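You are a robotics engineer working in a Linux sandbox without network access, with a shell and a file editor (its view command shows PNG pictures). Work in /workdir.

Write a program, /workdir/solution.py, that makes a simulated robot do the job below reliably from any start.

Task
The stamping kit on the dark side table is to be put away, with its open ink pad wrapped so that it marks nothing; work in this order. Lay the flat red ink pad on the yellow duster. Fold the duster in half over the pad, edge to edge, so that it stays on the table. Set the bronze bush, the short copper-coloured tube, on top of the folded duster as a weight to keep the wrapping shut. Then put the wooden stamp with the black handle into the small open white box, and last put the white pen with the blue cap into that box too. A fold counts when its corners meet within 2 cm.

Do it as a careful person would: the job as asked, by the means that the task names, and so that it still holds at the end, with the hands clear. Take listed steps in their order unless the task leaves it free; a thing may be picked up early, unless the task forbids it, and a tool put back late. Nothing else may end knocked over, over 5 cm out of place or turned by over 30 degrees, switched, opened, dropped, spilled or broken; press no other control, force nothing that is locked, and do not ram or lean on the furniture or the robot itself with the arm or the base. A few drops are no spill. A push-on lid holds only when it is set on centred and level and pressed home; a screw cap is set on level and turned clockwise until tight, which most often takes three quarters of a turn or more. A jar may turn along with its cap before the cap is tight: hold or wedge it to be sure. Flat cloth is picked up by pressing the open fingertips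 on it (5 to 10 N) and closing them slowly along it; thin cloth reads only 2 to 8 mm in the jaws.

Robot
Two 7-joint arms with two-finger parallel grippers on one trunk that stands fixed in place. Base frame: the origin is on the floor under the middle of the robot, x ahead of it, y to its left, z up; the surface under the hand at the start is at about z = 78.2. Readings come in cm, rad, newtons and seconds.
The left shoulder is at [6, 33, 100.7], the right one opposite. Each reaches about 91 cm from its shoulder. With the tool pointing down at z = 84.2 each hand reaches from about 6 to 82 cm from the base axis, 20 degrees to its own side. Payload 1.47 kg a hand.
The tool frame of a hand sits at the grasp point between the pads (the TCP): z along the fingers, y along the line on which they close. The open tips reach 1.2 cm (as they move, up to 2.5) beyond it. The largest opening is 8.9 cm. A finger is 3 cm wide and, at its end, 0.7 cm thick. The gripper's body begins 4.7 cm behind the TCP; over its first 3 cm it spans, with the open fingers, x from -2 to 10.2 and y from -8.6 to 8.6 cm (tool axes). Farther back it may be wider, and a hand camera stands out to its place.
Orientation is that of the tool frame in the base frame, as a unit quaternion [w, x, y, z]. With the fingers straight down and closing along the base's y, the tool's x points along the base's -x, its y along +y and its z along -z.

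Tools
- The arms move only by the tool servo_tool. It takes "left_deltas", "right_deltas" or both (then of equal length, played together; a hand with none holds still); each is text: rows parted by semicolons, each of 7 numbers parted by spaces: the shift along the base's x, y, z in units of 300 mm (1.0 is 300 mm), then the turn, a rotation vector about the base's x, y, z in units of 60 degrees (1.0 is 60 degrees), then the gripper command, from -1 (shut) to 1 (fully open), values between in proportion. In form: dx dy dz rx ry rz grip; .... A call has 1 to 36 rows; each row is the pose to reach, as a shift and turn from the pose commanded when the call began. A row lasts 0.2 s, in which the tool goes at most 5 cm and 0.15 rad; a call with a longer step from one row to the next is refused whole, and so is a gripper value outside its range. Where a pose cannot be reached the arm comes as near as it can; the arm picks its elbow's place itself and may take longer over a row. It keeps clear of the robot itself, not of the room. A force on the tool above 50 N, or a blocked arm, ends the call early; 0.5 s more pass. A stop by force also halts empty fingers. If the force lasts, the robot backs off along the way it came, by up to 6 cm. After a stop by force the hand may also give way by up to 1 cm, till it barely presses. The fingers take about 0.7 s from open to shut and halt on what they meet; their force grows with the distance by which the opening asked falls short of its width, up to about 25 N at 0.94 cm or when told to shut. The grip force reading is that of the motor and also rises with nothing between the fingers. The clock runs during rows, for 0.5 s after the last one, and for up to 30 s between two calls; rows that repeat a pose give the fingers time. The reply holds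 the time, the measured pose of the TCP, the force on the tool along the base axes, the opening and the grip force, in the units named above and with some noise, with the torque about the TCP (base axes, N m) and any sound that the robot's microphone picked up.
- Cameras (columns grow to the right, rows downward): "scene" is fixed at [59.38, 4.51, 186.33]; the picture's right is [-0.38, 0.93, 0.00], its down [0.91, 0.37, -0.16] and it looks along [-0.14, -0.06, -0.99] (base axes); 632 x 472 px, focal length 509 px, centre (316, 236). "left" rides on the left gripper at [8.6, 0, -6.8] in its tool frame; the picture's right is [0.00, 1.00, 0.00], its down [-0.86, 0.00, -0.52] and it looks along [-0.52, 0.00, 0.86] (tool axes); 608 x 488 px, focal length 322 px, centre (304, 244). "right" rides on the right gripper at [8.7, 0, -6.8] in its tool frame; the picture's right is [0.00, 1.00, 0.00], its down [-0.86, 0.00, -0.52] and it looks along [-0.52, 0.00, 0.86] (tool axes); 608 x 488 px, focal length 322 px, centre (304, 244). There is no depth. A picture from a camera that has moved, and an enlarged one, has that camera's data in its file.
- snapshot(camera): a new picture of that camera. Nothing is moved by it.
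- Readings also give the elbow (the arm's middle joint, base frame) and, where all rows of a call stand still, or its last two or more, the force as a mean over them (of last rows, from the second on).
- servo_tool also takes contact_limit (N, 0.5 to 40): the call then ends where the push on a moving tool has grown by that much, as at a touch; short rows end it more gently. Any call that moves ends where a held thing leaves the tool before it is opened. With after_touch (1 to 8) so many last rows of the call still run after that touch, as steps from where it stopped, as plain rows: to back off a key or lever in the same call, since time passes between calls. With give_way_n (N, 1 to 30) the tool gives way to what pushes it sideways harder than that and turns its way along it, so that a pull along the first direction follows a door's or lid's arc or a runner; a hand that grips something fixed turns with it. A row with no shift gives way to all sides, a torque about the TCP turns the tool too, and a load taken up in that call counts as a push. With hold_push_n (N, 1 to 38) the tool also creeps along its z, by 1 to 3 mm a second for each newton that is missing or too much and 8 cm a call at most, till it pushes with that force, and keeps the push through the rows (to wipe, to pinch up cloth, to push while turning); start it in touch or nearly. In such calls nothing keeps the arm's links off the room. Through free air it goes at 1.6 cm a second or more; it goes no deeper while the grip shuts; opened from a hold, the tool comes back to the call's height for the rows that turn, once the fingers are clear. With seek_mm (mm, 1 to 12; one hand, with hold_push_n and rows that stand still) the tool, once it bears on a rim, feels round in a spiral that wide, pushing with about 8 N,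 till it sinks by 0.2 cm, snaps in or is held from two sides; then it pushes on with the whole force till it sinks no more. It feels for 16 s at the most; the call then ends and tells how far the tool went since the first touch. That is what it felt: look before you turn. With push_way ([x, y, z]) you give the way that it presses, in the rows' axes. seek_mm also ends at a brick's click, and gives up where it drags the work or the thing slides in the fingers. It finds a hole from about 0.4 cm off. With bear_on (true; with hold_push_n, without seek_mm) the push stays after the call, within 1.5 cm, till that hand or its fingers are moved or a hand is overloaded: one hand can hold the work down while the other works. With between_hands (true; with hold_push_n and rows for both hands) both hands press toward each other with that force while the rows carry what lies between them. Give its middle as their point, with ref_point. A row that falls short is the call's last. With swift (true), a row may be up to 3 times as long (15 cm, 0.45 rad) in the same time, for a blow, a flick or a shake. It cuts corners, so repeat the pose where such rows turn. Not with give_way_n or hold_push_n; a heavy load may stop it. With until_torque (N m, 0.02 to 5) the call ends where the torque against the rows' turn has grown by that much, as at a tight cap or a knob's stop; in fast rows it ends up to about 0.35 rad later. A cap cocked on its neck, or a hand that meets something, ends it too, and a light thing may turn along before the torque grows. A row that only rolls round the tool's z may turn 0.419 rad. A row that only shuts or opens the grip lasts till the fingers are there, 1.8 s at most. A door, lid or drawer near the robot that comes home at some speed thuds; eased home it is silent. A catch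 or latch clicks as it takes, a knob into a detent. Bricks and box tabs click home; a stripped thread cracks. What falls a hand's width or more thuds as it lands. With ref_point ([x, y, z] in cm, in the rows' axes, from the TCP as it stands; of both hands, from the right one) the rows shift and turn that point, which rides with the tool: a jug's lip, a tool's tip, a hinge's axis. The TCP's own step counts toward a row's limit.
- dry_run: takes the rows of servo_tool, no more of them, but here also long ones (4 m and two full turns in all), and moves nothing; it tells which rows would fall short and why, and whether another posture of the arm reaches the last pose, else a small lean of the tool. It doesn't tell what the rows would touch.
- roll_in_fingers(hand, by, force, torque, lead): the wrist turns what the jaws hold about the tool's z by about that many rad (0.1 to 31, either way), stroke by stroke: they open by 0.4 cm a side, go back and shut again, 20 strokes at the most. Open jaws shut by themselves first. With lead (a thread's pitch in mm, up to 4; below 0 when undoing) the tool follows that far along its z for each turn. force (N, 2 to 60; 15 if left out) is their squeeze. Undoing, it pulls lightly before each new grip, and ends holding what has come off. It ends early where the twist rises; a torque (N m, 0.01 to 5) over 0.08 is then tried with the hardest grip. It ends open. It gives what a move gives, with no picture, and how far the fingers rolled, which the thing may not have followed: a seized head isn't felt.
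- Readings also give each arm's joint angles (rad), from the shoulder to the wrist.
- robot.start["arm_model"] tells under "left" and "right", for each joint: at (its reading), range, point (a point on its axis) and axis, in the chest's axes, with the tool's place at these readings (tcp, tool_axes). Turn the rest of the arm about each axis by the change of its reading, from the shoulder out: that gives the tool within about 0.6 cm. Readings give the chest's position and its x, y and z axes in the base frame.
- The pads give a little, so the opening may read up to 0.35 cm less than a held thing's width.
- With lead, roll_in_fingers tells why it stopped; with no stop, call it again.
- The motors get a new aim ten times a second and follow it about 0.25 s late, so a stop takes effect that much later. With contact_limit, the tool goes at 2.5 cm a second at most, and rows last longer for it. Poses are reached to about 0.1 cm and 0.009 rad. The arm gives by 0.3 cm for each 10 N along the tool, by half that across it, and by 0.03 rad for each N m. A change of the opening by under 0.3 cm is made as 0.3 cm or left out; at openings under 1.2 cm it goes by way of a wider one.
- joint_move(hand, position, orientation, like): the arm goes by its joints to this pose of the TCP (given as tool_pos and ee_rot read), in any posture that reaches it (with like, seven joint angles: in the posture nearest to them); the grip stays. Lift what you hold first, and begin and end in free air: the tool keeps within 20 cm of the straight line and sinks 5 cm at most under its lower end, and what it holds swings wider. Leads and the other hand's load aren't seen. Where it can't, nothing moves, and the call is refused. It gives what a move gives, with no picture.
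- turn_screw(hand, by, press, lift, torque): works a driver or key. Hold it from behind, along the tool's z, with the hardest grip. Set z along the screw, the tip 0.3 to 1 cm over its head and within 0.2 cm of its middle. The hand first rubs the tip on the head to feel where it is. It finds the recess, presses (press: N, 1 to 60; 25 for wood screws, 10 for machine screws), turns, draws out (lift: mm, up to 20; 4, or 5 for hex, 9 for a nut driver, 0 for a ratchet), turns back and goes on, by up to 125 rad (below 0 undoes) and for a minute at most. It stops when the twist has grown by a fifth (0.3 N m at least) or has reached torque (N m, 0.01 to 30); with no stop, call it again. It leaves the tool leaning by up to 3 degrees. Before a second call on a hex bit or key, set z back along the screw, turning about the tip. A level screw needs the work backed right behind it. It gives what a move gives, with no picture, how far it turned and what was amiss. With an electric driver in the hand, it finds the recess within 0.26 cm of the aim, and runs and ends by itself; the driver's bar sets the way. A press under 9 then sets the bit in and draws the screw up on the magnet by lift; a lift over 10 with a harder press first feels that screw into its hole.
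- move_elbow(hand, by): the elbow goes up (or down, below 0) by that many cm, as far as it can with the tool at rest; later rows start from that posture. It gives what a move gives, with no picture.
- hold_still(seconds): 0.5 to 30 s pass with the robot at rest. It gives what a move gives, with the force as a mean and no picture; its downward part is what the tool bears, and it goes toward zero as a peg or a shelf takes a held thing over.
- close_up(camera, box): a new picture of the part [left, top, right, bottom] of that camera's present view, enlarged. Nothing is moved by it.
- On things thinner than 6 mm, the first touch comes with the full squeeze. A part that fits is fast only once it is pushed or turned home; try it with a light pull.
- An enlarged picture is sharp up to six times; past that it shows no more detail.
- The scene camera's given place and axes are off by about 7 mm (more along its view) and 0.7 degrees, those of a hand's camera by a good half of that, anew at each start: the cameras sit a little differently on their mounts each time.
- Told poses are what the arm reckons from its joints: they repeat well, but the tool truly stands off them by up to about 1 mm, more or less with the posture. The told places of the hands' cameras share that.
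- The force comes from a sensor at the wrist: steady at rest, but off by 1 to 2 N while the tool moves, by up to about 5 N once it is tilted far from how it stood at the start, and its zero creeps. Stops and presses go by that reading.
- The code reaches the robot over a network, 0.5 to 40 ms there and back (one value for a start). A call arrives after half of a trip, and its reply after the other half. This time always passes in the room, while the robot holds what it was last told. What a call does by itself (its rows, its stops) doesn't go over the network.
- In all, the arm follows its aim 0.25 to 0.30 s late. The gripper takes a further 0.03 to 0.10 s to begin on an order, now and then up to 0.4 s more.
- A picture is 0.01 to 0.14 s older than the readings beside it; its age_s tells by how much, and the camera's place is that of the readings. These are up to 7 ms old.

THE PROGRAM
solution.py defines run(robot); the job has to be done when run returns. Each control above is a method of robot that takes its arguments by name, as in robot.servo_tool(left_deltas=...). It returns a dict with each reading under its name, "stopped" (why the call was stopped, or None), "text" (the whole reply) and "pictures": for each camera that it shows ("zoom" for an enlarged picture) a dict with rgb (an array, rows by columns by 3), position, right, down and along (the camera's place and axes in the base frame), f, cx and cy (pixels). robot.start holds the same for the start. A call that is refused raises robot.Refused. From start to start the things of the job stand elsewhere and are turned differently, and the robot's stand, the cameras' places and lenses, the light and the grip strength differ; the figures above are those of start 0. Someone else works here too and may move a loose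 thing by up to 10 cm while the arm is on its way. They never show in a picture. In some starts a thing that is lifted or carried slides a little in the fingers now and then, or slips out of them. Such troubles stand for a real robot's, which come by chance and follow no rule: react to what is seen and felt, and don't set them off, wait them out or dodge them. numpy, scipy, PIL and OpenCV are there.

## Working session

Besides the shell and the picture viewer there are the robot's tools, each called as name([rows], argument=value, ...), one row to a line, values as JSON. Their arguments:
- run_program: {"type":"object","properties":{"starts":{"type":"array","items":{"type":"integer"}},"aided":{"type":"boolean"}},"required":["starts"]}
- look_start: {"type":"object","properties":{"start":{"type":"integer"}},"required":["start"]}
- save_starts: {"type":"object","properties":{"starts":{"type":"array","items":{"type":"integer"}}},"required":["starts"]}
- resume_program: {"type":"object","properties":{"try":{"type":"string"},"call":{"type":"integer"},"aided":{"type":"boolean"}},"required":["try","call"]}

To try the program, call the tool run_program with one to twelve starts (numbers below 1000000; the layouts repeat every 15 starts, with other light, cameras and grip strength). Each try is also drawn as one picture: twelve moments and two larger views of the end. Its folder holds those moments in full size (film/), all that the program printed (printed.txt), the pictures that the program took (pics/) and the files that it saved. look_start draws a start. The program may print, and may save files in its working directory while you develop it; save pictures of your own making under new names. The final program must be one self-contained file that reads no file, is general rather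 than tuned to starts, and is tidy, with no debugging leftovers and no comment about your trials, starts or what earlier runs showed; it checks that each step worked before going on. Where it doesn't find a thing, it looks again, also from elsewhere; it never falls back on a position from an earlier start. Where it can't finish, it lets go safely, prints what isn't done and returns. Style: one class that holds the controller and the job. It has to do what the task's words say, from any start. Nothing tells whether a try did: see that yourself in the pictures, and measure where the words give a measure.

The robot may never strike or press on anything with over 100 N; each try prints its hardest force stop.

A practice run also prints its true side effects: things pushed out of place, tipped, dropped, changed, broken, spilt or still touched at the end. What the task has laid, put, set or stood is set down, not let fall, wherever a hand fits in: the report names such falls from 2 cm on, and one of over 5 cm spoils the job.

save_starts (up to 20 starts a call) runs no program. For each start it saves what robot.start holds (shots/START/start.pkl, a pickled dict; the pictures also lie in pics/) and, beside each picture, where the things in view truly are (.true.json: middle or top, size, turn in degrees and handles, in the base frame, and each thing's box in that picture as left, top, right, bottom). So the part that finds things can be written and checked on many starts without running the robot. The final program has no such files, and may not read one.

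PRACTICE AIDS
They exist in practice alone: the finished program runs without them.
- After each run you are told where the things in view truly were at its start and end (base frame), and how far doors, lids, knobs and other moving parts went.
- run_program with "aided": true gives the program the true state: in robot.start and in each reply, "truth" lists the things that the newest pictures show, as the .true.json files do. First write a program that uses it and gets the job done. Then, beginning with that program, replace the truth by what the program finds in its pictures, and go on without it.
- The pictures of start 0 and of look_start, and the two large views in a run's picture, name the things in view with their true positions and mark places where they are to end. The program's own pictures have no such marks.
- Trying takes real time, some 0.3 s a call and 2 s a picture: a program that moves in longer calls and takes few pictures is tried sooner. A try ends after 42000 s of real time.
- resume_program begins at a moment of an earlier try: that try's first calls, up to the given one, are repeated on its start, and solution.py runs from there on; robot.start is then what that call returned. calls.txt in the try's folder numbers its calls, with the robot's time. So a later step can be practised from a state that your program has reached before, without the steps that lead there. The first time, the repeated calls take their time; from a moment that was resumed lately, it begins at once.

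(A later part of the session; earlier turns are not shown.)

```bash
cd /workdir; cat src/a_head.py src/b_move.py src/c_see.py
```

```text
"""Puts the stamping kit away: wraps the ink pad in the duster, weights the wrapping with the
bush, then puts the stamp and the pen into the box.

Lengths are in cm and angles in rad. A *frame* is a 4 x 4 matrix, in base axes unless it says
otherwise. A *pose* of a hand is [x, y, z, yaw, lean x, lean y]: its yaw counts whole turns of
the wrist, and its lean is the way in which the fingers point off straight down.
"""
from collections import Counter, namedtuple
from contextlib import suppress
from copy import copy
from functools import partial
from itertools import combinations, product
from types import SimpleNamespace

import cv2
import numpy as np
from scipy.ndimage import maximum_filter1d
from scipy.optimize import least_squares
from scipy.spatial import cKDTree
from scipy.spatial.transform import Rotation


# ------------------------------------------------------------------------------------ geometry

def shift(x=0.0, y=0.0, z=0.0):
    frame = np.eye(4)
    frame[:3, 3] = x, y, z
    return frame


def turn(x=0.0, y=0.0, z=0.0):
    frame = np.eye(4)
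    frame[:3, :3] = cv2.Rodrigues(np.array([x, y, z], float))[0]
    return frame


def out_of(frame, points):
    """Points given in a frame, in the axes that the frame is given in."""
    return np.asarray(points, float) @ frame[:3, :3].T + frame[:3, 3]


def into(frame, points):
    return (np.asarray(points, float) - frame[:3, 3]) @ frame[:3, :3]


def unit(vector):
    return vector / np.linalg.norm(vector)


def heading(vector):
    return np.arctan2(vector[1], vector[0])


def raised(pose, by):
    return pose + [0, 0, by, 0, 0, 0]


def prism(outline, low, high):
    heights = np.linspace(low, high, int(np.ceil((high - low) / 0.8)) + 1)
    return np.array([(x, y, z) for z in heights for x, y in outline])


def block(length, width, low, high):
    """Points on the sides of an upright block."""
    xs, ys = (np.linspace(-side / 2, side / 2, int(1.5 * side) + 2) for side in (length, width))
    return prism([*product(xs, ys[[0, -1]]), *product(xs[[0, -1]], ys[1:-1])], low, high)


def drum(radius, low, high):
    """Points on the side of an upright cylinder."""
    angles = np.linspace(0, 2 * np.pi, 20, endpoint=False)
    return prism(radius * np.c_[np.cos(angles), np.sin(angles)], low, high)


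def rod(radius, start, end, height):
    """Points on the side of a cylinder that lies along x."""
    return drum(radius, start, end)[:, ::-1] + [0, 0, height]


# ----------------------------------------------------------------------------------- the robot

HANDS = ("left", "right")
CAMERAS = ("scene",) + HANDS
SIDE = {"left": 1, "right": -1}
SHOULDER = {hand: np.array([6.0, 33.0 * SIDE[hand], 100.7]) for hand in HANDS}
PARKED = {"left": np.array([29.0, 51.0, 106.0, 1.5, 0, 0]),
          "right": np.array([22.0, -21.0, 109.0, -0.2, 0, 0])}
FINGERS_DOWN = np.diag([-1.0, 1.0, -1.0, 1.0])
WIDE_OPEN = 8.9
JAW_DEPTH = 5.0                            # how far a thing may stand up above where it is held
WRIST_BEHIND, WRIST_ASIDE = 24.7, 7.6      # the wrist's centre, from the TCP
WRIST_RANGE = 14.5, 63.4                   # its distance from the shoulder
ROLL_MARGIN = 0.15                         # kept from the ends of the last joint
SWING = 14.0                               # the room that a hand needs to turn round
FOREARM_ROOM = 11.0                        # and that the forearm likes beside the wrist
# A finger's half width and thickness, from a distance behind its tip on.
FINGER_SHAPE = ((1.5, 0.7, 0.0), (1.5, 1.3, 2.2), (1.8, 2.4, 4.6), (1.8, 3.4, 5.4),
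                (1.8, 4.1, 6.0), (1.8, 5.1, 6.45))

MOST_ROWS = 36
BRISK, CAREFUL, GENTLE = 4.0, 2.5, 0.4     # the longest shift in a row
TURN_STEP = 0.12                           # the longest turn in a row
TOUCH = 2.5                                # the rise in force, in N, that counts as a touch
HOVER = 13.0                               # the TCP's height at which a hand passes over all things
CARRY_GAP = 1.8                            # the height at which a load passes over what is below
TAKE_HOLD, LET_GO = 1.6, 1.2               # how much wider than a thing the jaws open for that
FIRM_GRIP = 1.5                            # the greatest penalty of a grip for a long way


def tip_length(opening):
    """How far the fingertips reach beyond the TCP."""
    return np.interp(opening, [0, 3, 5, 7, WIDE_OPEN], [2.45, 2.45, 2.23, 1.83, 1.2])


# ---------------------------------------------------------------------------------- the things

# How a part stands out from what is round it: weights of log red, green and blue, and by how
# much at least.
LIGHT, WHITE, DARK = ((1, 0, 0), 0.1), ((0, 0, 1), 0.1), ((0, -1, 0), 0.2)
GREY, BLUE, RED, BRONZE = ((-1, 0, 1), 0), ((-1, 0, 1), 0.3), ((1, -1, 0), 0.3), ((1, 0, -1), 0.1)

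# A place to grip: its middle, its width, how far the fingertips go past it, and the axis along
# which the jaws close, or None where the thing is round.
Hold = namedtuple("Hold", "point width depth axis", defaults=[None])

# A thing's frame lies under its middle, with x along its length. Its parts are convex, listed
# from the bottom up, each with its contrast or None. It looks the same after a turn by `period`,
# shows best at the height `level`, and may come to rest turned by one of its `falls`.
Thing = namedtuple("Thing", "parts period level holds falls", defaults=[(), ()])

PEN_HALF = 7.1
KNOB = np.vstack([drum(0.75, 4.4, 4.4), drum(1.45, 5.9, 6.4), drum(1.0, 7.7, 7.7)])
THINGS = {
    "pad": Thing(
        parts=[(block(10, 7, 0, 1.2), GREY), (block(8.8, 5.8, 1.3, 1.3), RED)],
        period=np.pi, level=1.3, holds=[Hold((0, 0, 0.7), 7.0, 0.6, axis=1)]),
    "bush": Thing(
        parts=[(drum(2.2, 0, 3), BRONZE), (drum(2.2, 3, 3), LIGHT), (drum(1.6, 3, 3), DARK)],
        period=0.0, level=3.0, holds=[Hold((0, 0, 1.5), 4.4, 1.0)]),
    "stamp": Thing(
        parts=[(block(5.6, 2.7, 0, 0.4), None), (block(6, 3, 0.4, 2.2), LIGHT),
               (drum(0.7, 2.2, 4.4), None), (KNOB, GREY)],
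        period=np.pi, level=2.2, falls=[turn(x=np.pi / 2), turn(y=1.9)],
        holds=[Hold((0, 0, 5.9), 2.9, 2.2), Hold((0, 0, 1.3), 3.0, 1.5, axis=1),
               Hold((0, 0, 1.3), 6.0, 1.2, axis=0)]),
    "pen": Thing(
        parts=[(rod(0.42, -PEN_HALF, 2, 0.45), WHITE), (rod(0.48, 2, PEN_HALF, 0.48), BLUE)],
        period=2 * np.pi, level=0.45,
        holds=[Hold((x, 0, 0.45), 1.0, 0.5) for x in (-1.5, 1.5, -3, 3, -4.5, 4.5, -6, 6)]),
    "box": Thing(
        parts=[(block(15.2, 11.2, 0, 7), None), (block(16, 12, 0, 7), None),
               (block(16, 12, 7, 7), LIGHT), (block(15.2, 11.2, 7, 7), None)],
        period=np.pi, level=7.0),
}
BOX_INSIDE = np.array([7.6, 5.6])          # half its length and width
BOX_FLOOR, BOX_HEIGHT = 0.4, 7.0
FOR_THE_BOX = ("stamp", "pen")
CLOTH = 0.15                               # the duster's thickness
TABLE_ROUGHLY = 78.2                       # where the cameras begin to look for the table top
WALL_FITTINGS = 3.0                        # how far things stand out from the wall behind it
GOOD_MATCH = 0.4                           # the score that confirms a thing at its last place
NEW_MATCH = 0.48                           # the score that finds it at a new one
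SURE_MATCH = 0.55                          # the score above which no other place is tried
MOST_TRIES = 10                            # at any one step
GOALS = ("lay the pad on the duster", "fold the duster over the pad",
         "set the bush on the duster", "put the stamp into the box", "put the pen into the box")

# ------------------------------------------------------------------------------------ the fold

FAR, NEAR = 1, -1
PAD_FROM_MIDDLE = 5.2
WRAPPED_HEIGHT = 1.6
BITE = 2.3                                 # how far from the far edge the inner finger presses
PINCH_INSET = 1.6                          # and how far from the side edge
PINCH_OPENING = BITE + 0.8
ARC = 0.42                                 # the height of the corners' way, to its length
HEM = 1.1                                  # how much of that stays turned up
LANDING_HEIGHT = 0.8                       # the fingertips' height when they let go
RELEASE_OPENING = 2.0


class StampKitJob:
    """Sees, plans and moves. A step that goes wrong raises RuntimeError and is tried again."""


    def __init__(self, robot):
        self.robot = robot
        self.state = dict(robot.start)
        self.asked_opening = dict.fromkeys(HANDS, WIDE_OPEN)
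        self.mounts = {camera: np.zeros(6) for camera in CAMERAS}
        self.top = TABLE_ROUGHLY
        self.table = self.table_half = self.paper = self.duster = None
        self.places = {}            # each thing's frame, as last seen
        self.load = None            # what a hand carries
        self.ink_shows = True
        self.bite = BITE
        self.undone = list(GOALS)
        self.shunned = []           # poses at which a move has failed

    # -------------------------------------------------------------------------------- moving

    def opening(self, hand):
        return self.state[hand + "_grip_width"]

    def tool(self, hand):
        rotation = Rotation.from_quat(np.roll(self.state[hand + "_ee_rot"], -1))
        return shift(*self.state[hand + "_tool_pos"]) @ turn(*rotation.as_rotvec())

    def pose(self, hand):
        return self.pose_of(hand, self.tool(hand), self.state[hand + "_joint angles"][6])

    @staticmethod
    def frame_of(pose):
        return shift(*pose[:3]) @ turn(pose[5], -pose[4]) @ turn(z=pose[3]) @ FINGERS_DOWN

    @staticmethod
    def pose_of(hand, frame, last_joint=0.0):
        """A tool frame's pose, with the yaw that has the last joint nearest to this angle."""
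        along = frame[:3, 2]
        aside = max(np.linalg.norm(along[:2]), 1e-9)
        lean = along[:2] / aside * np.arctan2(aside, -along[2])
        yaw = heading(-(turn(-lean[1], lean[0]) @ frame)[:3, 0])
        near = heading(frame[:3, 3] - SHOULDER[hand]) + SIDE[hand] * (np.pi + last_joint)
        return np.r_[frame[:3, 3], near + (yaw - near + np.pi) % (2 * np.pi) - np.pi, lean]

    def play(self, ways, openings=None, **options):
        """Sends each hand through its poses, a row each; tells whether a touch ended that."""
        count = len(next(iter(ways.values())))
        for first in range(0, count, MOST_ROWS):
            deltas = {}
            for hand, way in ways.items():
                now, rows = self.tool(hand), []
                for row in range(first, min(first + MOST_ROWS, count)):
                    if openings is not None:
                        self.asked_opening[hand] = np.broadcast_to(openings, count)[row]
                    frame = self.frame_of(way[row])
                    rotation = Rotation.from_matrix(frame[:3, :3] @ now[:3, :3].T).as_rotvec()
                    values = [*(frame - now)[:3, 3] / 30, *rotation / np.radians(60),
                              2 * self.asked_opening[hand] / WIDE_OPEN - 1]
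                    rows.append(" ".join(f"{value:.5f}" for value in values))
                deltas[hand + "_deltas"] = "; ".join(rows)
            self.state.update(self.robot.servo_tool(**deltas, **options))
            stop = self.state["stopped"]
            if stop and "as much as was asked" in stop:
                return True
            if stop:
                raise RuntimeError(stop)
        return False

    @staticmethod
    def in_steps(stations, step):
        """Fills in the rows between stations, each of which has one pose for each hand."""
        rows = []
        for start, end in zip(stations, stations[1:]):
            count = max(np.linalg.norm((end - start)[..., :3], axis=-1).max() / step,
                        np.linalg.norm((end - start)[..., 3:], axis=-1).max() / TURN_STEP)
            rows += list(np.linspace(start, end, int(count) + 2)[1:])
        return np.array(rows + rows[-1:])

    def move(self, ways, step=BRISK, opening=None, **options):
        """Moves hands together, in straight lines, through their poses."""
        stations = np.stack([[self.pose(hand), *way] for hand, way in ways.items()], axis=1)
        rows = self.in_steps(stations, step).swapaxes(0, 1)
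        return self.play(dict(zip(ways, rows)), opening, **options)

    def feel(self, hand, pose):
        """Moves slowly to a pose, or till the hand touches something; tells whether it did."""
        return self.move({hand: [pose]}, GENTLE, contact_limit=TOUCH)

    def descend(self, ways):
        """Lowers hands through what should be free air."""
        if self.move(ways, CAREFUL, contact_limit=2 * TOUCH):
            raise RuntimeError("a hand met something on its way down")

    def set_jaws(self, hand, opening):
        self.play({hand: [self.pose(hand)] * 2}, opening)

    def hover(self, pose, height=HOVER):
        return raised(pose, max(0.0, self.top + height - pose[2]))

    def off_the_walls(self, pose):
        """The nearest pose at which the hand and the arm have room to turn."""
        spot = into(self.table, pose[:3])
        spot[0] = min(spot[0], self.table_half[0] - SWING)
        spot[1] = max(spot[1], SWING - self.table_half[1])
        return np.r_[out_of(self.table, spot), pose[3:]]

    def route(self, start, end):
        """A way between two poses on which the wrist turns only well away from the walls."""
        if np.linalg.norm((end - start)[3:]) < 0.15:
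            return [start, start, end, end]
        return [start, self.off_the_walls(start), self.off_the_walls(end), end]

    def tuck_elbow(self):
        """Lifts the right elbow back over its arm if it has swung out toward the counter."""
        out = heading(self.pose("right")[:3] - SHOULDER["right"])
        if into(shift(*SHOULDER["right"]) @ turn(z=out), self.state["right_elbow"])[1] < -3:
            self.state.update(self.robot.move_elbow(hand="right", by=10))

    def follow(self, ways, last_leg, step, opening=None):
        """Moves hands along their ways, minding the elbow before so many last poses."""
        self.move({hand: way[:-last_leg] for hand, way in ways.items()}, step, opening)
        if "right" in ways:
            self.tuck_elbow()
        self.move({hand: way[-last_leg:] for hand, way in ways.items()}, step)

    def travel(self, goals, opening=None):
        """Takes empty hands to their poses, above all things; the other hand is parked first."""
        idle = {hand: PARKED[hand] for hand in HANDS if hand not in goals
                and np.linalg.norm(self.pose(hand) - PARKED[hand]) > 2}
        for poses, width in ((idle, None), (goals, opening)):
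            if poses:
                self.follow({hand: self.route(self.hover(self.pose(hand)), pose)
                             for hand, pose in poses.items()}, 1, BRISK, width)
        for hand, pose in goals.items():
            self.confirm_pose(hand, pose)

    def confirm_pose(self, hand, pose):
        error = self.pose(hand) - pose
        if np.linalg.norm(error[:3]) > 0.8 or np.linalg.norm(error[3:]) > 0.08:
< truncated lines 321-389 >
...          self.view_of(camera, self.robot.snapshot(camera=camera)["pictures"][camera]))

    def look_closely(self, points):
        """The part of the scene camera's view that holds these points, enlarged."""
        scene = self.view_of("scene", self.robot.start["pictures"]["scene"])
        size = np.array(scene.rgb.shape[1::-1])
        pixels = np.clip(self.pixels(scene, points), 0, size)
        extent = size * np.clip(np.max((np.ptp(pixels, axis=0) + 16) / size), 0.17, 1)
        low = np.clip((pixels.min(0) + pixels.max(0) - extent) / 2, 0, size - extent)
        reply = self.robot.close_up(camera="scene", box=[int(v) for v in (*low, *(low + extent))])
        return self.prepare(self.view_of("scene", reply["pictures"]["zoom"]))

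    # --------------------------------------------------------------------------- calibration

    def speckle_pairs(self, views, search):
        """For each two views, the pixels at which both show the same speckles of the table."""
        step, patch = 0.2, 10
        grid = self.grid([52, -5, self.top], [38, 50], step)
        square = np.ones((2 * patch + 1,) * 2, np.uint8)
        speckles, bare = [], []
        for view in views:
            image = self.sample(view, np.log(view.rgb[..., 0] + 20.0), grid, step)
            ground = cv2.medianBlur((image * 40).astype(np.uint8), 11).astype(np.float32) / 40
            darkest, lightest = cv2.erode(ground, square), cv2.dilate(ground, square)
            speckles.append(np.clip(image - ground, -0.2, 0.8))
            bare.append((lightest - darkest < 0.45) & (darkest > 2) & (ground < np.log(170)))
        pairs, reach = [], patch + int(search / step)
        for a, b in combinations(range(len(views)), 2):
            both = np.pad((bare[a] & bare[b])[reach:-reach, reach:-reach], reach)
            spots = cv2.goodFeaturesToTrack(speckles[a], 40, 0.05, 12, mask=both.astype(np.uint8))
            found = []
            for j, i in [] if spots is None else spots.reshape(-1, 2).astype(int):
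                match = cv2.matchTemplate(
                    speckles[b][i - reach:i + reach + 1, j - reach:j + reach + 1],
                    speckles[a][i - patch:i + patch + 1, j - patch:j + patch + 1],
                    cv2.TM_CCOEFF_NORMED)
                match = cv2.resize(match, None, fx=5, fy=5, interpolation=cv2.INTER_LANCZOS4)
                if match.max() > 0.7:
                    off = np.array(np.unravel_index(match.argmax(), match.shape)) - len(match) // 2
                    found.append([grid[i, j], grid[i, j] + [*(off * step / 5), 0]])
            if len(found) > 3:
                here, there = np.swapaxes(found, 0, 1)
                pairs.append((a, b, self.pixels(views[a], here), self.pixels(views[b], there)))
        return pairs

    def calibrate(self, shots, search, felt_top=None):
        """Fits the cameras' mounts and the table's height so that all shots agree."""
        def views_with(values):
            self.top = values[0] if felt_top is None else felt_top
            self.mounts = dict(zip(CAMERAS, values[1:].reshape(3, 6)))
            return [self.view_of(*shot) for shot in shots]

        def misfit(values):
            views = views_with(values)
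            gaps = [self.on_top(views[a], here) - self.on_top(views[b], there)
                    for a, b, here, there in pairs]
            return np.concatenate([gap[:, :2].ravel() / 0.1 for gap in gaps]
                                  + [(values - expected) / spread])

        expected = np.r_[self.top, np.zeros(18)]
        spread = np.r_[2.0, np.tile([0.3] * 3 + [0.006] * 3, 3)]
        guess = np.concatenate([[self.top], *self.mounts.values()])
        pairs = self.speckle_pairs(views_with(guess), search)
        views_with(least_squares(misfit, guess, loss="soft_l1", x_scale=spread).x)

    def measure_table(self, view):
        """Fits a rectangle to the dark brown top, and gives a bare spot in easy reach."""
        step = 0.5
        grid = self.grid([55, 0, self.top], [50, 75], step)
        colour = cv2.medianBlur(self.sample(view, view.rgb, grid, step).astype(np.uint8), 5) + 4.0
        red, green, blue = np.moveaxis(colour, 2, 0)
        brown = ((green < 0.83 * red) & (green > 0.55 * red) & (red < 1.5 * view.brightness)
                 & (blue / green > green / red - 0.03))
        brown = cv2.morphologyEx(brown.astype(np.uint8), cv2.MORPH_OPEN, np.ones((5, 5), np.uint8))
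        points = grid[self.largest(cv2.dilate(brown, np.ones((5, 5), np.uint8))) & (brown > 0)]
        if len(points) * step ** 2 < 1000:
            raise RuntimeError("the table is not in view")
        fits = [(turn(z=yaw), np.percentile(into(turn(z=yaw), points), [1, 99], axis=0))
                for yaw in np.radians(np.arange(-30, 30, 0.5))]
        axes, (low, high) = min(fits, key=lambda fit: np.prod(np.ptp(fit[1], axis=0)[:2]))
        self.table = axes @ shift(*(low + high) / 2)
        self.table_half = (high - low)[:2] / 2 + step
        room = cv2.distanceTransform(brown, cv2.DIST_L2, 3)
        handy = self.on_table(grid, 5) & (np.linalg.norm(grid[..., :2] - [42, 0], axis=2) < 19)
        return grid[handy][room[handy].argmax()]

    def on_table(self, points, margin=0.0):
        return np.all(np.abs(into(self.table, points)[..., :2]) < self.table_half - margin, -1)

    # ------------------------------------------------------------------------ finding things

    @staticmethod
    def largest(mask):
        count, labels, stats, _ = cv2.connectedComponentsWithStats(mask.astype(np.uint8))
        return labels == (1 + np.argmax(stats[1:, cv2.CC_STAT_AREA]) if count > 1 else -1)

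    @staticmethod
    def coloured(colour, rgb, brightness):
        """Which pixels have the colour of the duster, the ink or the paper."""
        red, green, blue = np.moveaxis(rgb + 4.0, 2, 0)
        return {
            "yellow": (blue < 0.6 * green) & (green > 0.71 * red) & (red > 1.1 * brightness),
            "red": (green < 0.52 * red) & (blue > 0.76 * green),
            "white": (red > 1.4 * brightness) & (blue > 0.7 * green) & (green > 0.8 * red),
        }[colour]

    @staticmethod
    def edges(image):
        """The edges' directions, as the cosine and sine of twice their angle; 0 where even."""
        image = cv2.GaussianBlur(image, (0, 0), 0.7)
        down, across = (np.atleast_3d(cv2.Sobel(image, -1, *order)) for order in ((0, 1), (1, 0)))
        field = np.dstack([(down ** 2 - across ** 2).sum(2), (2 * down * across).sum(2)])
        return field / (np.linalg.norm(field, axis=2, keepdims=True) + 0.25)

    @staticmethod
    def points_of(name):
        return np.vstack([points for points, _ in THINGS[name].parts])

    def template(self, view, parts, frame, anchor, step, size):
        """Which part of a thing, counted from 1, would show in each cell of a grid."""
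        labels = np.zeros((2 * size + 1,) * 2, np.uint8)
        back_to_front = 1 if into(frame, view.eye)[2] > 2 else -1
        for label, (points, _) in list(enumerate(parts, 1))[::back_to_front]:
            flat = self.seen_at(view, out_of(frame, points), anchor[2])
            outline = np.round(16 * ((flat - anchor)[:, 1::-1] / step + size)).astype(np.int32)
            cv2.fillConvexPoly(labels, cv2.convexHull(outline), label, shift=4)
        return labels

    @staticmethod
    def weighed(image, weights):
        """The image's weighted mean under each placing of the weights."""
        weights = weights / max(np.linalg.norm(np.atleast_3d(weights), axis=2).sum(), 1)
        return cv2.matchTemplate(np.float32(image), np.float32(weights), cv2.TM_CCORR)

    def contrast(self, seen, inside, weights, least):
        """How clearly an area stands out from the band round it, from -1 to 1, at each placing."""
        image = seen.colour @ np.float32(weights)
        band = cv2.dilate(np.uint8(inside), None, iterations=round(0.6 / seen.step)) - inside
        shown, sums, squares = np.array([[self.weighed(seen.clear * image ** power, area)
                                          for area in (inside, band)] for power in range(3)])
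        means, mean_squares = [sums, squares] / np.maximum(shown, 0.01)
        rise = (means[0] - means[1]) * (shown.min(0) > 0.2)
        variance = np.abs(mean_squares - means ** 2).sum(0)
        return np.clip(5 * (rise - least), -1, rise / np.sqrt(rise ** 2 + 2 * variance + 0.01))

    def agreement(self, seen, parts, labels):
        """How well a template fits at each placing, half by its edges and half by its contrasts."""
        outline = self.edges(np.float32(labels))
        shown = self.weighed(seen.clear, np.linalg.norm(outline, axis=2))
        contrasts = [self.contrast(seen, labels == label, *look)
                     for label, (_, look) in enumerate(parts, 1)
                     if look and np.sum(labels == label) * seen.step ** 2 > 2]
        fit = self.weighed(seen.edges, outline) + shown * np.mean(contrasts or [0], axis=0)
        return fit / np.maximum(2 * shown, 1.2)

    def features(self, view, grid, step, inside_box):
        """The colours and edges that a view shows on a grid, and which cells are in clear sight."""
        colour = np.log((self.sample(view, view.rgb, grid, step) + 15) / 80)
        clear = cv2.erode(self.sample(view, view.clear, grid, step), None, iterations=2)
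        if inside_box:
            clear *= self.in_box(self.seen_at(view, grid, self.top + BOX_HEIGHT))
        return SimpleNamespace(colour=colour, clear=clear, step=step,
                               edges=self.edges(colour) * clear[..., None])

    def match(self, view, name, frame, span, step, turns, count=1):
        """The best (score, frame) pairs among level shifts and turns of a thing's frame."""
        parts, anchor = THINGS[name].parts, out_of(frame, [0, 0, THINGS[name].level])
        if self.shows_only_knob(name, frame):
            parts, anchor = parts[-1:], out_of(frame, KNOB.mean(0))
        offsets = out_of(frame, np.vstack([points for points, _ in parts])) - anchor
        sight = anchor - view.eye
        radius = (np.linalg.norm(offsets[:, :2], axis=1).max() + 1
                  + np.abs(offsets[:, 2]).max() * min(1.0, np.linalg.norm(sight[:2] / sight[2])))
        size = int(radius / step) + 1
        grid = self.grid(anchor, np.add(span, size * step), step)
        seen = self.features(view, grid, step, self.boxed(name, frame))
        frames = [turn(z=angle) @ shift(*-anchor) @ frame for angle in turns]
        templates = (self.template(view, parts, shift(*anchor) @ turned, anchor, step, size)
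                     for turned in frames)
        scores = np.array([self.agreement(seen, parts, labels) for labels in templates])
        spots, found = grid[size:-size, size:-size], []
        best = np.where(self.could_lie_at(name, frame, spots), scores.max(0), -1)
        for _ in range(count):
            i, j = np.unravel_index(best.argmax(), best.shape)
            found.append((best[i, j], shift(*spots[i, j]) @ frames[scores[:, i, j].argmax()]))
            best[np.linalg.norm(spots - spots[i, j], axis=2) < 2] = -1
        return found

    def could_lie_at(self, name, frame, spots):
        """To which spots a thing could be shifted from a frame, and still rest on the same."""
        over_box = self.in_box(spots) & (name != "box")
        possible = self.on_table(spots) & (over_box == self.on_box(name, frame))
        if name == "stamp":     # the bush's hole would pass for its knob
            possible &= np.linalg.norm(spots - self.places["bush"][:3, 3], axis=2) > 4
        return possible

    def shows_only_knob(self, name, frame):
        """Where the stamp stands in the box, its wood fades into the shade."""
        return name == "stamp" and frame[2, 2] > 0.7 and self.boxed(name, frame)

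    def turn_step(self, name):
        return 0.8 / np.linalg.norm(self.points_of(name)[:, :2], axis=1).max()

    def refine(self, view, name, frame):
        """The (score, frame) of a thing that lies near a frame."""
        looks_round = name == "bush" or self.shows_only_knob(name, frame)
        for span, step, spread in ((1.6, 0.2, 1.0), (0.4, 0.08, 0.33)):
            turns = [0] if looks_round else np.linspace(-spread, spread, 5) * self.turn_step(name)
            score, frame = self.match(view, name, frame, span, step, turns)[0]
        return score, frame

    def search(self, view, name, middle, span):
        """The (score, frame) of a thing anywhere round a middle, or in the box or on its rim."""
        thing, found = THINGS[name], []
        areas = [(middle, span, 0)]
        if name in FOR_THE_BOX:
            areas += [(self.places["box"][:3, 3], 13, height) for height in (BOX_FLOOR, BOX_HEIGHT)]
        for (middle, span, height), attitude in product(areas, (np.eye(4), *thing.falls)):
            fallen = attitude[2, 2] < 1
            turns = np.arange(0, 2 * np.pi if fallen else thing.period + 0.01, self.turn_step(name))
            frame = self.settled(name, shift(*middle) @ attitude, height)
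            for _, rough in self.match(view, name, frame, span, 0.3, turns, 1 if height else 3):
                rough = self.settled(name, rough, height or self.floor_under(name, rough))
                _, rough = self.match(view, name, rough, 2.5, 0.3, turns)[0]
                score, exact = self.refine(view, name, rough)
                found.append((score - 0.03 * fallen, exact))
        return max(found, key=lambda fit: fit[0])

    def in_box(self, points):
        """Which of the points lie over the box's floor."""
        if "box" not in self.places:
            return np.zeros(np.shape(points)[:-1], bool)
        return np.all(np.abs(into(self.places["box"], points)[..., :2]) < BOX_INSIDE, -1)

    def foot_height(self, name, frame):
        return out_of(frame, self.points_of(name))[:, 2].min() - self.top

    def on_box(self, name, frame):
        """Whether a thing rests on the box's floor or rim."""
        middle = out_of(frame, self.points_of(name).mean(0))
        return bool(name != "box" and self.in_box(middle) and self.foot_height(name, frame) > 0.2)

    def boxed(self, name, frame):
        return self.on_box(name, frame) and self.foot_height(name, frame) < 0.65 * BOX_HEIGHT

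    def floor_under(self, name, frame):
        """How far above the table a thing would rest at a frame."""
        if name == "box":
            return 0.0
        if self.in_box(frame[:3, 3]):
            return BOX_FLOOR
        along, across, _ = np.abs(into(self.duster.frame, frame[:3, 3]))
        if along > self.duster.depths.mean() / 2 or across > self.duster.widths.mean() / 2:
            return 0.0
        return WRAPPED_HEIGHT if self.doubled() and across < 5 else CLOTH

    def settled(self, name, frame, height):
        """A thing's frame, lowered or raised till its foot is that far above the table."""
        return shift(z=height - self.foot_height(name, frame)) @ frame
```

```bash
cd /workdir; sed -n 118,139p src/b_move.py; sed -n 1,72p src/c_see.py; cat src/d_find.py
```

```text
        self.move({hand: way[:-last_leg] for hand, way in ways.items()}, step, opening)
        if "right" in ways:
            self.tuck_elbow()
        self.move({hand: way[-last_leg:] for hand, way in ways.items()}, step)

    def travel(self, goals, opening=None):
        """Takes empty hands to their poses, above all things; the other hand is parked first."""
        idle = {hand: PARKED[hand] for hand in HANDS if hand not in goals
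                and np.linalg.norm(self.pose(hand) - PARKED[hand]) > 2}
        for poses, width in ((idle, None), (goals, opening)):
            if poses:
                self.follow({hand: self.route(self.hover(self.pose(hand)), pose)
                             for hand, pose in poses.items()}, 1, BRISK, width)
        for hand, pose in goals.items():
            self.confirm_pose(hand, pose)

    def confirm_pose(self, hand, pose):
        error = self.pose(hand) - pose
        if np.linalg.norm(error[:3]) > 0.8 or np.linalg.norm(error[3:]) > 0.08:
            self.shunned.append(pose)
            raise RuntimeError(f"the {hand} hand did not get where it was sent")

    # ------------------------------------------------------------------------------- cameras

    def view_of(self, camera, picture):
        """A picture with its camera's place, corrected for how the camera sits on its mount."""
        mount = self.mounts[camera]
        axes = np.array([picture["right"], picture["down"], picture["along"]], float).T
        return SimpleNamespace(
            camera=camera, picture=picture, rgb=picture["rgb"], focal=picture["f"],
            centre=np.array([picture["cx"], picture["cy"]]) - 0.5,
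            eye=np.array(picture["position"]) + axes @ mount[:3],
            axes=axes @ turn(*mount[3:])[:3, :3])

    @staticmethod
    def pixels(view, points):
        rays = (points - view.eye) @ view.axes
        return view.centre + view.focal * rays[..., :2] / np.maximum(rays[..., 2:], 0.3)

    @staticmethod
    def seen_at(view, points, height):
        """Where the lines of sight to points cross a height."""
        rays = points - view.eye
        return view.eye + rays * (height - view.eye[2]) / rays[..., 2:]

    def on_top(self, view, pixels):
        """The points of the table's top that pixels show."""
        rays = np.c_[(pixels - view.centre) / view.focal, np.ones(len(pixels))] @ view.axes.T
        return self.seen_at(view, view.eye + rays, self.top)

    @staticmethod
    def grid(middle, half, step):
        """Points on a level plane round a middle; rows go along x and columns along y."""
        rows, columns = (np.arange(-n, n + 1) * step
                         for n in np.ceil(np.broadcast_to(half, 2) / step))
        x, y = np.meshgrid(rows, columns, indexing="ij")
        return middle + np.dstack([x, y, np.zeros_like(x)])

    def sample(self, view, image, grid, step):
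        """The image as it would look from straight above, were all of it in the grid's plane."""
        blur = max(0.3, 0.4 * step * view.focal / (view.eye[2] - grid[0, 0, 2]))
        image = cv2.GaussianBlur(image.astype(np.float32), (0, 0), blur)
        return cv2.remap(image, self.pixels(view, grid).astype(np.float32), None, cv2.INTER_LINEAR)

    def hide(self, view, frame, parts):
        """Marks the pixels that convex parts in a frame cover as not clear."""
        for points in parts:
            outline = self.pixels(view, out_of(frame, points)).astype(np.int32)
            cv2.fillConvexPoly(view.clear, cv2.convexHull(outline), 0)

    def prepare(self, view):
        """Adds to a view which pixels the hands leave clear, and how bright the table is."""
        view.clear = np.ones(view.rgb.shape[:2], np.uint8)
        for hand in HANDS:
            blocks = self.corners(self.hand_blocks(self.opening(hand)))
            if view.camera == "scene":
                self.hide(view, self.tool(hand), blocks)
            elif view.camera == hand:
                finger = blocks[:len(FINGER_SHAPE)].clip([-np.inf, self.opening(hand) / 2, -np.inf])
                self.hide(view, self.tool(hand), [*finger, *finger * [1, -1, 1]])
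        red, green, _ = view.rgb[::4, ::4].reshape(-1, 3).T + 4.0
        brown = (green < 0.82 * red) & (green > 0.6 * red) & (red < 140)
        view.brightness = np.median(red[brown]) if brown.any() else np.median(red)
        return view

    def look(self, camera):
        return self.prepare(
            self.view_of(camera, self.robot.snapshot(camera=camera)["pictures"][camera]))

    def look_closely(self, points):
        """The part of the scene camera's view that holds these points, enlarged."""
        scene = self.view_of("scene", self.robot.start["pictures"]["scene"])
        size = np.array(scene.rgb.shape[1::-1])
        pixels = np.clip(self.pixels(scene, points), 0, size)

    def find(self, view, name, area=None):
        """Tells whether the view shows a thing at its last place, or in an area (middle, span)."""
        if name == "duster":
            return self.find_duster(view)
        last = self.places.get(name)
        score, frame = (-1, None) if last is None else self.refine(view, name, last)
        stayed = score > GOOD_MATCH and self.displacement(name, last, frame) < 1
        if score < SURE_MATCH or not stayed:
            other_score, other = self.search(view, name, *area or (last[:3, 3], 13))
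            if other_score > max(score + 0.03, SURE_MATCH if self.load else NEW_MATCH):
                score, frame = other_score, other
        if score > NEW_MATCH:
            self.places[name] = frame if last is None else self.aligned(name, frame, last)
        return stayed or score > NEW_MATCH

    @staticmethod
    def aligned(name, frame, like):
        """Of the frames in which a thing looks the same as in this one, the nearest to another."""
        angle, period = heading(like[:3, 0] @ frame[:3, :3]), THINGS[name].period
        return frame @ turn(z=period * round(angle / period) if period else angle)

    def displacement(self, name, one, other):
        """How far apart a thing's points are in two frames, seen from above."""
        points = self.points_of(name)
        return np.linalg.norm((out_of(one, points) - out_of(other, points))[:, :2], axis=1).max()

    def patch_of(self, view, colour, step):
        """The table's points in the largest patch of a colour, and whether all its rim shows."""
        grid = self.grid(self.table[:3, 3], self.table_half + 8, step)
        rgb = self.sample(view, view.rgb, grid, step)
        square = np.ones((3, 3), np.uint8)
        mask = self.coloured(colour, rgb, view.brightness) & self.on_table(grid)
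        patch = self.largest(cv2.morphologyEx(mask.astype(np.uint8), cv2.MORPH_OPEN, square))
        around = cv2.dilate(patch.astype(np.uint8), square, iterations=2) > 0
        return grid[patch], np.all(self.sample(view, view.clear, grid, step)[around] > 0.5)

    def find_duster(self, view):
        """Measures the duster's outline; its frame's x points away from the robot."""
        step = 0.12
        points, whole = self.patch_of(view, "yellow", step)
        if not whole or len(points) * step ** 2 < 80:
            return False
        angle = cv2.minAreaRect(points[:, :2].astype(np.float32))[2]
        axes = turn(z=np.radians((angle + 45) % 90 - 45))
        corners = np.array([[self.corner_of(points, axes, end, hand) for end in (FAR, NEAR)]
                            for hand in HANDS])
        across = (corners[0] - corners[1]).mean(0)
        self.duster = SimpleNamespace(
            frame=shift(*corners.mean((0, 1))) @ turn(z=heading(across) - np.pi / 2),
            corners=corners, points=points[::11],
            depths=np.linalg.norm(corners[:, 0] - corners[:, 1], axis=1),
            widths=np.linalg.norm(corners[0] - corners[1], axis=1))
        return True

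    @staticmethod
    def corner_of(points, frame, end, hand):
        return points[np.argmax(into(frame, points) @ [end, SIDE[hand], 0])]

    def look_down_on(self, spot):
        """A hand's view of a spot on the table, from nearly straight above."""
        hand = "left" if into(self.table, spot)[1] > 5 else "right"
        out = (spot - SHOULDER[hand])[:2]
        x, y = SHOULDER[hand][:2] + unit(out) * np.clip(np.linalg.norm(out) - 4, 30, 70)
        pose = np.r_[x, y, self.top + 17, heading(out) + SIDE[hand] * np.pi, 0.35 * unit(out)]
        self.travel({hand: self.off_the_walls(pose)}, WIDE_OPEN)
        return self.look(hand)

    def locate(self, view, name):
        """Finds a thing in a view of the whole table, or else with the hands' cameras."""
        if self.find(view, name, (self.table[:3, 3], self.table_half + 8)):
            return
        spots = [self.places[known][:3, 3] for known in (name, "box") if known in self.places]
        spots += [out_of(self.table, [x, y, 0]) for y in (0, -24, 24) for x in (-12, 12)]
        if not any(self.find(self.look_down_on(spot), name, (spot, 18)) for spot in spots):
            raise RuntimeError(f"the {name} is nowhere to be seen")

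    def look_at_table(self):
        return self.look_closely(out_of(self.table, block(*2 * self.table_half, 0, 0)))

    def survey(self):
        """With both hands parked, finds where everything is now."""
        self.travel({})
        view = self.look_at_table()
        self.paper, _ = self.patch_of(view, "white", 0.8)
        self.locate(view, "duster")
        for name in self.in_sight():
            self.locate(view, name)
        ink = out_of(self.places["pad"], self.grid([0, 0, THINGS["pad"].level], [4.4, 2.9], 0.2))
        colours = self.sample(view, view.rgb, ink, 0.2)
        self.ink_shows = self.coloured("red", colours, view.brightness).mean() > 0.2

    def in_sight(self):
        return ("box", "bush", "stamp", "pen") + (() if self.doubled() else ("pad",))

    def get_bearings(self):
        """Calibrates the cameras against each other, and feels for the table's height."""
        shots = [(camera, self.robot.start["pictures"][camera]) for camera in CAMERAS]
        for x, y, height, yaw in ((36, 17, 22, 1.05), (42, 15, 14, 2.6)):
            self.move({hand: [np.array([x, y * side, self.top + height, yaw * side, 0, 0])]
                       for hand, side in SIDE.items()}, opening=WIDE_OPEN)
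            shots += [(hand, self.look(hand).picture) for hand in HANDS]
        self.move({hand: [PARKED[hand]] for hand in HANDS})
        shots.append(("scene", self.look("scene").picture))
        self.calibrate(shots, 3.6)
        spot = self.measure_table(self.prepare(self.view_of(*shots[-1])))
        hand = "left" if spot[1] > 0 else "right"
        pose = self.pose_of(hand, shift(*spot) @ turn(z=SIDE[hand] * np.pi / 2) @ FINGERS_DOWN)
        self.travel({hand: self.hover(pose)}, 2.0)
        tips = tip_length(self.opening(hand))
        too_soon = self.feel(hand, raised(pose, tips + 1.2))
        if too_soon or not self.feel(hand, raised(pose, tips - 1.5)):
            raise RuntimeError("the table's top is not where it is seen")
        self.calibrate(shots, 1.0, felt_top=self.pose(hand)[2] - tips)
        self.measure_table(self.prepare(self.view_of(*shots[-1])))
```

```bash
cd /workdir; cat src/e_plan.py
```

```text
    # ------------------------------------------------------------------------------ planning

    @staticmethod
    def hand_blocks(opening):
        """Blocks (ranges of x, y and z in the tool frame) round the jaws, then round the rest."""
        tips, inner, knuckles = tip_length(opening), opening / 2, 6.4 + opening / 4
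        jaws = [[(-half, half), (-inner - thick, inner + thick), (-7, tips - up)]
                for half, thick, up in FINGER_SHAPE]
        return np.array(jaws + [[(-2, 2), (-knuckles, knuckles), (-10, -4.35)],
                                [(0, 10.2), (-1.8, 1.8), (-14, -4.7)],
                                [(-2.6, 2.6), (-5.5, 5.5), (-15, -7.1)],
                                [(-4, 4), (-3.5, 3.5), (-28, -7.1)]])

    @staticmethod
    def corners(blocks):
        return blocks[:, [0, 1, 2], list(product((0, 1), repeat=3))]

    def body_of(self, name):
        return out_of(self.places[name], self.points_of(name))

    def skyline(self, names):
        """These things' highest points and a few below, which a hand from above can't pass."""
        points = np.vstack([self.body_of(name) for name in names])
        points = points[np.argsort(-points[:, 2])]
        tops = points[np.unique(np.round(points[:, :2] / 0.4), axis=0, return_index=True)[1]]
        columns = np.vstack([tops - [0, 0, depth] for depth in (0, 3, 6)])
        return columns[columns[:, 2] > self.top]

    def others(self, name):
        return [other for other in self.places if other != name]

    @staticmethod
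    def clearance(frame, blocks, points):
        """The least distance from the blocks in a frame to the points, if it is under 3."""
        local = into(frame, points)
        near = np.all((local > blocks[..., 0].min(0) - 3) & (local < blocks[..., 1].max(0) + 3), 1)
        local = local[near, None]
        outside = np.maximum(np.maximum(blocks[..., 0] - local, local - blocks[..., 1]), 0)
        return np.sqrt((outside ** 2).sum(2).min(initial=9))

    @staticmethod
    def gap(points, others):
        """The least level distance between two sets of points."""
        return cKDTree(others[:, :2]).query(points[:, :2])[0].min(initial=np.inf)

    def strain(self, hand, pose):
        """How awkward a pose is for the arm; infinite if it is out of reach."""
        wrist = self.frame_of(pose) @ shift(z=-WRIST_BEHIND)
        shoulder = into(wrist, SHOULDER[hand])
        span = np.hypot(shoulder[2], np.linalg.norm(shoulder[:2]) - WRIST_ASIDE)
        out = heading(pose[:3] - SHOULDER[hand])
        roll_left = np.pi - abs(SIDE[hand] * (pose[3] - out) - np.pi)
        spare = min(span - WRIST_RANGE[0], WRIST_RANGE[1] - span, 10 * (roll_left - ROLL_MARGIN))
        if spare < (0 if self.load else 0.5):       # a plan leaves room for small corrections
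            return np.inf
        leaning = 8 * np.linalg.norm(pose[4:]) - 4 * pose[4:] @ [np.cos(out), np.sin(out)]
        from_counter = self.table_half[1] + into(self.table, wrist[:3, 3])[1]
        failures = sum(np.linalg.norm((pose - failed) * [1, 1, 0, 8, 8, 8]) < 1
                       for failed in self.shunned)
        return (leaning + max(0, 0.7 - roll_left) + 0.6 * max(0, FOREARM_ROOM - from_counter)
                + 3 * failures)

    def wall_room(self, pose, blocks):
        """How far the hand is from the wall behind the table and the counter on its right."""
        x, y, z = into(self.table, out_of(self.frame_of(pose), self.corners(blocks))).T
        return min(self.table_half[0] - np.max(x + WALL_FITTINGS * (z > 12)),
                   self.table_half[1] + y.min())

    def cost(self, hand, pose, opening, obstacles, rise, bound=np.inf):
        """How bad it is to come down on a pose from that far above; infinite if it can't be."""
        strain = max(self.strain(hand, pose), self.strain(hand, raised(pose, rise)))
        if strain >= bound:
            return np.inf
        frame, blocks = self.frame_of(pose), self.hand_blocks(opening)
        walls = min(self.wall_room(pose, blocks), self.wall_room(raised(pose, rise), blocks))
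        things = self.clearance(frame, blocks, obstacles)
        lowest = out_of(frame, self.corners(blocks))[..., 2].min()
        if min(walls, things) < 0.15 or lowest < self.top:
            return np.inf
        return strain + 0.8 / things + max(0, 1 - walls / 3)

    def approaches(self, name, hold, hand):
        """The hand's attitudes, as turns from fingers down, in which its jaws close on a hold."""
        place = self.places[name]
        spindle = place[:3, 0 if name == "pen" else 2]
        upright = abs(spindle[2]) > 0.7
        if hold.axis is not None:
            closing, count = place[:3, hold.axis], 2 * (abs(place[2, hold.axis]) < 0.5)
        elif upright:
            closing, count = place[:3, 1], 12
        else:
            closing, count = np.cross([0, 0, 1], spindle), 2
        out = heading(place[:3, 3] - SHOULDER[hand])
        for yaw in heading(closing) + np.pi / 2 + np.linspace(0, 2 * np.pi, count, endpoint=False):
            for lean in (0, -0.15, 0.15, -0.3, 0.3, -0.5, 0.5, -0.8, 0.8):
                yield turn(z=yaw) @ turn(y=lean)
            if upright and name == "stamp":     # a knob can be taken from any side
                for lean in (0.15, 0.3):
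                    yield turn(lean * np.sin(out), -lean * np.cos(out)) @ turn(z=yaw)

    def grasps(self, name, hand):
        """The (penalty, hold, tool frame) of each way to grip a thing where it lies."""
        heights = self.body_of(name)[:, 2]
        for hold in THINGS[name].holds:
            point = out_of(self.places[name], hold.point)
            if heights.max() > point[2] + JAW_DEPTH:
                continue
            for attitude in self.approaches(name, hold, hand):
                frame = (shift(*point) @ attitude @ FINGERS_DOWN
                         @ shift(z=hold.depth - tip_length(hold.width)))
                tips = out_of(frame, self.corners(self.hand_blocks(hold.width))[0])
                lift = max(0, heights.min() + 0.17 - tips[:, 2].min())
                penalty = 0.4 * abs(hold.point[0]) + 14 * (1 - attitude[2, 2])
                yield penalty, hold, shift(z=lift) @ frame

    def best_target(self, load, targets, bound=np.inf):
        """The cost and the hand's pose for the best of the (penalty, frame) targets of a load."""
        obstacles, best = self.skyline(self.others(load.name)), (bound, None)
        for penalty, target in sorted(targets, key=lambda option: option[0]):
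            if penalty >= best[0]:
                break
            pose = self.pose_of(load.hand, target @ np.linalg.inv(load.grip))
            rise = CARRY_GAP + BOX_HEIGHT * self.in_box(target[:3, 3])
            cost = penalty + self.cost(load.hand, pose, load.hold.width + LET_GO, obstacles, rise,
                                       best[0] - penalty)
            if cost < best[0]:
                best = cost, pose
        return best

    def plan_grasp(self, name, targets, worst_grip=FIRM_GRIP):
        """The load that a thing best becomes on its way to one of the targets; or None."""
        obstacles, options = self.skyline(self.others(name)), []
        for hand in HANDS:
            for penalty, hold, frame in self.grasps(name, hand):
                pose = self.pose_of(hand, frame)
                crossing = max(0, -SIDE[hand] * pose[1]) / 20
                cost = self.cost(hand, pose, hold.width + TAKE_HOLD, obstacles, HOVER - 2)
                load = SimpleNamespace(name=name, hand=hand, hold=hold, origin=pose,
                                       grip=np.linalg.inv(frame) @ self.places[name])
                if penalty <= worst_grip:
                    options.append((penalty + crossing + cost, load))
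        least, best = np.inf, None
        for cost, load in sorted(options, key=lambda option: option[0]):
            if cost >= least:
                break
            more, pose = self.best_target(load, targets, least - cost)
            if pose is not None:
                least, best = cost + more, load
        return best

    def safest_route(self, end):
        """The load's route, bent so that a slip would most likely leave it on the bare table."""
        hand = self.load.hand
        things = np.vstack([self.skyline(self.others(self.load.name)), self.duster.points])
        things = cKDTree(things[:, :2])

        def risk(route):
            poses = self.in_steps(route, 2.0)
            return np.sum(1 + 3 * (things.query(poses[:, :2])[0] < 6)
                          + 6 * ~self.on_table(poses[:, :3], 5)
                          + 50 * np.isinf([self.strain(hand, pose) for pose in poses]))

        start, first, last, end = straight = self.route(self.pose(hand), end)
        bends = [self.off_the_walls((first + last) / 2 + [x, y, 0, 0, 0, 0])
                 for x, y in product(range(-21, 22, 7), repeat=2)]
        return min([straight] + [[start, first, bend, last, end] for bend in bends], key=risk)

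    def skimming(self, poses):
        """The poses at the least heights at which the load and its hand pass over all things."""
        cloth = self.duster.points[::9] + [0, 0, WRAPPED_HEIGHT * self.doubled()]
        obstacles = np.vstack([self.skyline(self.others(self.load.name)), cloth])
        blocks, poses = self.hand_blocks(self.load.hold.width), np.array(poses)
        for pose in poses:
            body = out_of(self.frame_of(pose) @ self.load.grip, self.points_of(self.load.name))
            below = cKDTree(body[:, :2]).query(obstacles[:, :2])[0] < 2.5
            pose[2] += obstacles[below, 2].max(initial=self.top) + CARRY_GAP - body[:, 2].min()
            while self.clearance(self.frame_of(pose), blocks, obstacles) < 1.5:
                pose[2] += 0.5
        poses[:, 2] = maximum_filter1d(poses[:, 2], 3)
        return poses

    def free_spots(self, name, keep_off, toward):
        """Targets on the bare table, clear of some points, the better the nearer to a place."""
        place = self.places[name]
        resting = shift(-place[0, 3], -place[1, 3], -self.body_of(name)[:, 2].min()) @ place
        shape = self.points_of(name)[::3]
        trees = [(cKDTree(points[:, :2]), room) for points, room in (
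            (self.skyline(self.others(name)), 3.5), (self.skyline(["box"]), 8.0),
            (self.paper, 1.5), (keep_off, 5.0))]
        spots = out_of(self.table, self.grid([0, 0, 0], self.table_half - 8, 3.0).reshape(-1, 3))
        targets = []
        for spot, yaw in product(spots, np.arange(-3, 5) * np.pi / 4):
            target = shift(*spot) @ turn(z=yaw) @ resting
            points = out_of(target, shape)
            if self.on_table(points, 3).all() and all(
                    tree.query(points[:, :2])[0].min() > room for tree, room in trees):
                targets.append((0.15 * np.linalg.norm(spot - toward) + 0.3 * abs(yaw), target))
        return targets

    def pad_targets(self):
        """On the duster's near half, with room at the fold for the cloth to rise over it."""
        middle = self.duster.frame @ shift(-PAD_FROM_MIDDLE, 0, CLOTH)
        return [(0, middle @ turn(z=yaw)) for yaw in (np.pi / 2, -np.pi / 2)]

    def bush_targets(self):
        middle = self.duster.frame @ shift(0.3, 0, WRAPPED_HEIGHT)
        return [(0, middle @ turn(z=yaw)) for yaw in np.arange(12) * np.pi / 6]

    def stamp_targets(self):
        """In the box's corners, standing or lying as it does now, and best out of the pen's way."""
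        rest = turn(z=-heading(self.places["stamp"][:3, 0])) @ self.places["stamp"]
        points = out_of(rest, self.points_of("stamp"))
        half = np.ptp(points, axis=0)[:2] / 2
        rest = shift(*-half) @ shift(*-points.min(0)) @ rest
        pen, later, targets = self.plan_grasp("pen", self.pen_targets()), copy(self), []
        for yaw, margin, *corner in product((0, np.pi / 2), (0.8, 1.6), (1, -1), (1, -1)):
            x, y = corner * (BOX_INSIDE - margin - (half[::-1] if yaw else half))
            spot = self.places["box"] @ shift(x, y, BOX_FLOOR) @ turn(z=yaw)
            later.places = {**self.places, "stamp": spot @ rest}
            hindrance = later.best_target(pen, later.pen_targets(), 11)[0] if pen else 0
            targets += [(hindrance + 3 * (margin + drop), spot @ shift(z=drop) @ turn(z=way) @ rest)
                        for drop, way in product((0, 0.7, 1.4), (0, np.pi))]
        return targets

    def pen_targets(self):
        """Lines across the box's floor past the stamp, with an end raised if the hand needs it."""
        stamp, targets = self.skyline(["stamp"]), []
        shape = np.array([[(-PEN_HALF, PEN_HALF), (-0.5, 0.5), (0, 10)]])
        axis = shift(z=THINGS["pen"].level)
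        attitudes = [turn(z=way) @ axis @ turn(x=roll) @ np.linalg.inv(axis)
                     for roll, way in product((0, 0.15, -0.15, 0.3, -0.3), (0, np.pi))]
        for yaw, y in product((0, 0.35, -0.35, 0.5, -0.5, 0.62, -0.62), np.arange(-4.2, 4.3, 0.7)):
            line = shift(0, y, BOX_FLOOR) @ turn(z=yaw)
            walls = np.min(BOX_INSIDE - np.abs(out_of(line, self.corners(shape))[..., :2]))
            for rise, slope in product((1.3, 1.8, 2.6, 3.4), (0, 1, -1)):
                target = (self.places["box"] @ shift(z=rise - 0.1) @ line
                          @ turn(y=np.arcsin(slope * rise / PEN_HALF)))
                room = walls > 0.45 and min(walls, self.clearance(target, shape, stamp))
                if room > 0.45:
                    penalty = rise + 8 * (rise > 2) + (not slope) + 1.5 / room ** 2
                    targets += [(penalty, target @ attitude) for attitude in attitudes]
        return targets

    def along_fold(self, distance):
        """The change of a pose that takes it toward the duster's far edge."""
        return np.r_[distance * self.duster.frame[:3, 0], 0, 0, 0]

    def fold_way(self, hand, far, near):
        """A hand's poses from its pinch at a far corner, over the pad, to the near corner."""
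        away, left = self.duster.frame[:3, :2].T
        inward = -SIDE[hand] * PINCH_INSET * left + [0, 0, tip_length(0)]
        start = far - self.bite * away + inward + [0, 0, CLOTH]
        end = near + (self.bite - HEM) * away + inward + [0, 0, LANDING_HEIGHT]
        rise = np.array([0, 0, ARC * np.linalg.norm(end - start)])
        attitude = turn(z=heading(away) - np.pi / 2) @ FINGERS_DOWN
        spots = [start + (end - start) * (1 - np.cos(angle)) / 2 + rise * np.sin(angle)
                 for angle in np.linspace(0, np.pi, 25)]
        return np.array([self.pose_of(hand, shift(*spot) @ attitude) for spot in spots])

    def fold_sweep(self, by):
        """The (pose, blocks) of the hands in a fold of the shifted duster; None if out of reach."""
        sweep = []
        for hand, corners in zip(HANDS, self.duster.corners):
            way = self.fold_way(hand, *corners + by)
            pinch = way[0] + self.along_fold(PINCH_OPENING / 2)
            release = way[-1] - self.along_fold(RELEASE_OPENING / 2)
            if self.strain(hand, raised(pinch, 2)) == np.inf:
                return None
            sweep += [(pinch, self.hand_blocks(PINCH_OPENING)),
                      (release, self.hand_blocks(RELEASE_OPENING))]
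            sweep += [(pose, self.hand_blocks(0.5)) for pose in way[::3]]
        return sweep

    def plan_site(self):
        """Where the duster can be folded with the least ado: its shift, and what is in the way."""
        tops = {name: self.skyline([name]) for name in self.places}
        away = self.duster.frame[:3, 0]
        shifts = [self.duster.frame[:3, :2] @ step
                  for step in product(np.arange(-18, 4, 1.5), np.arange(-9, 10, 1.5))]
        best, least = None, np.inf
        for by in sorted(shifts, key=np.linalg.norm):
            length = np.linalg.norm(by)
            if length >= least:
                break
            spare = 1.2 if length else 0.05 if self.pad_laid() else 0.4
            sweep = self.fold_sweep(by + spare * away) and self.fold_sweep(by)
            if not sweep or min(self.wall_room(*stage) for stage in sweep) < spare - 0.5:
                continue
            cloth = np.vstack([self.duster.points + part * by for part in (0.3, 0.65, 1)])
            in_way = [name for name, points in tops.items() if (length or name != "pad") and min(
                self.gap(points, cloth),
                *(self.clearance(self.frame_of(pose), blocks, points) for pose, blocks in sweep)
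            ) < spare]
            hemmed_in = length and (self.gap(cloth, self.paper) < 0.6
                                    or not self.on_table(cloth, 2).all())
            ado = length + 6 * len(in_way)
            if "box" not in in_way and not hemmed_in and ado < least:
                best, least = SimpleNamespace(shift=by, in_way=in_way, cloth=cloth), ado
        if best is None:
            raise RuntimeError("there is no room to fold the duster")
        return best
```

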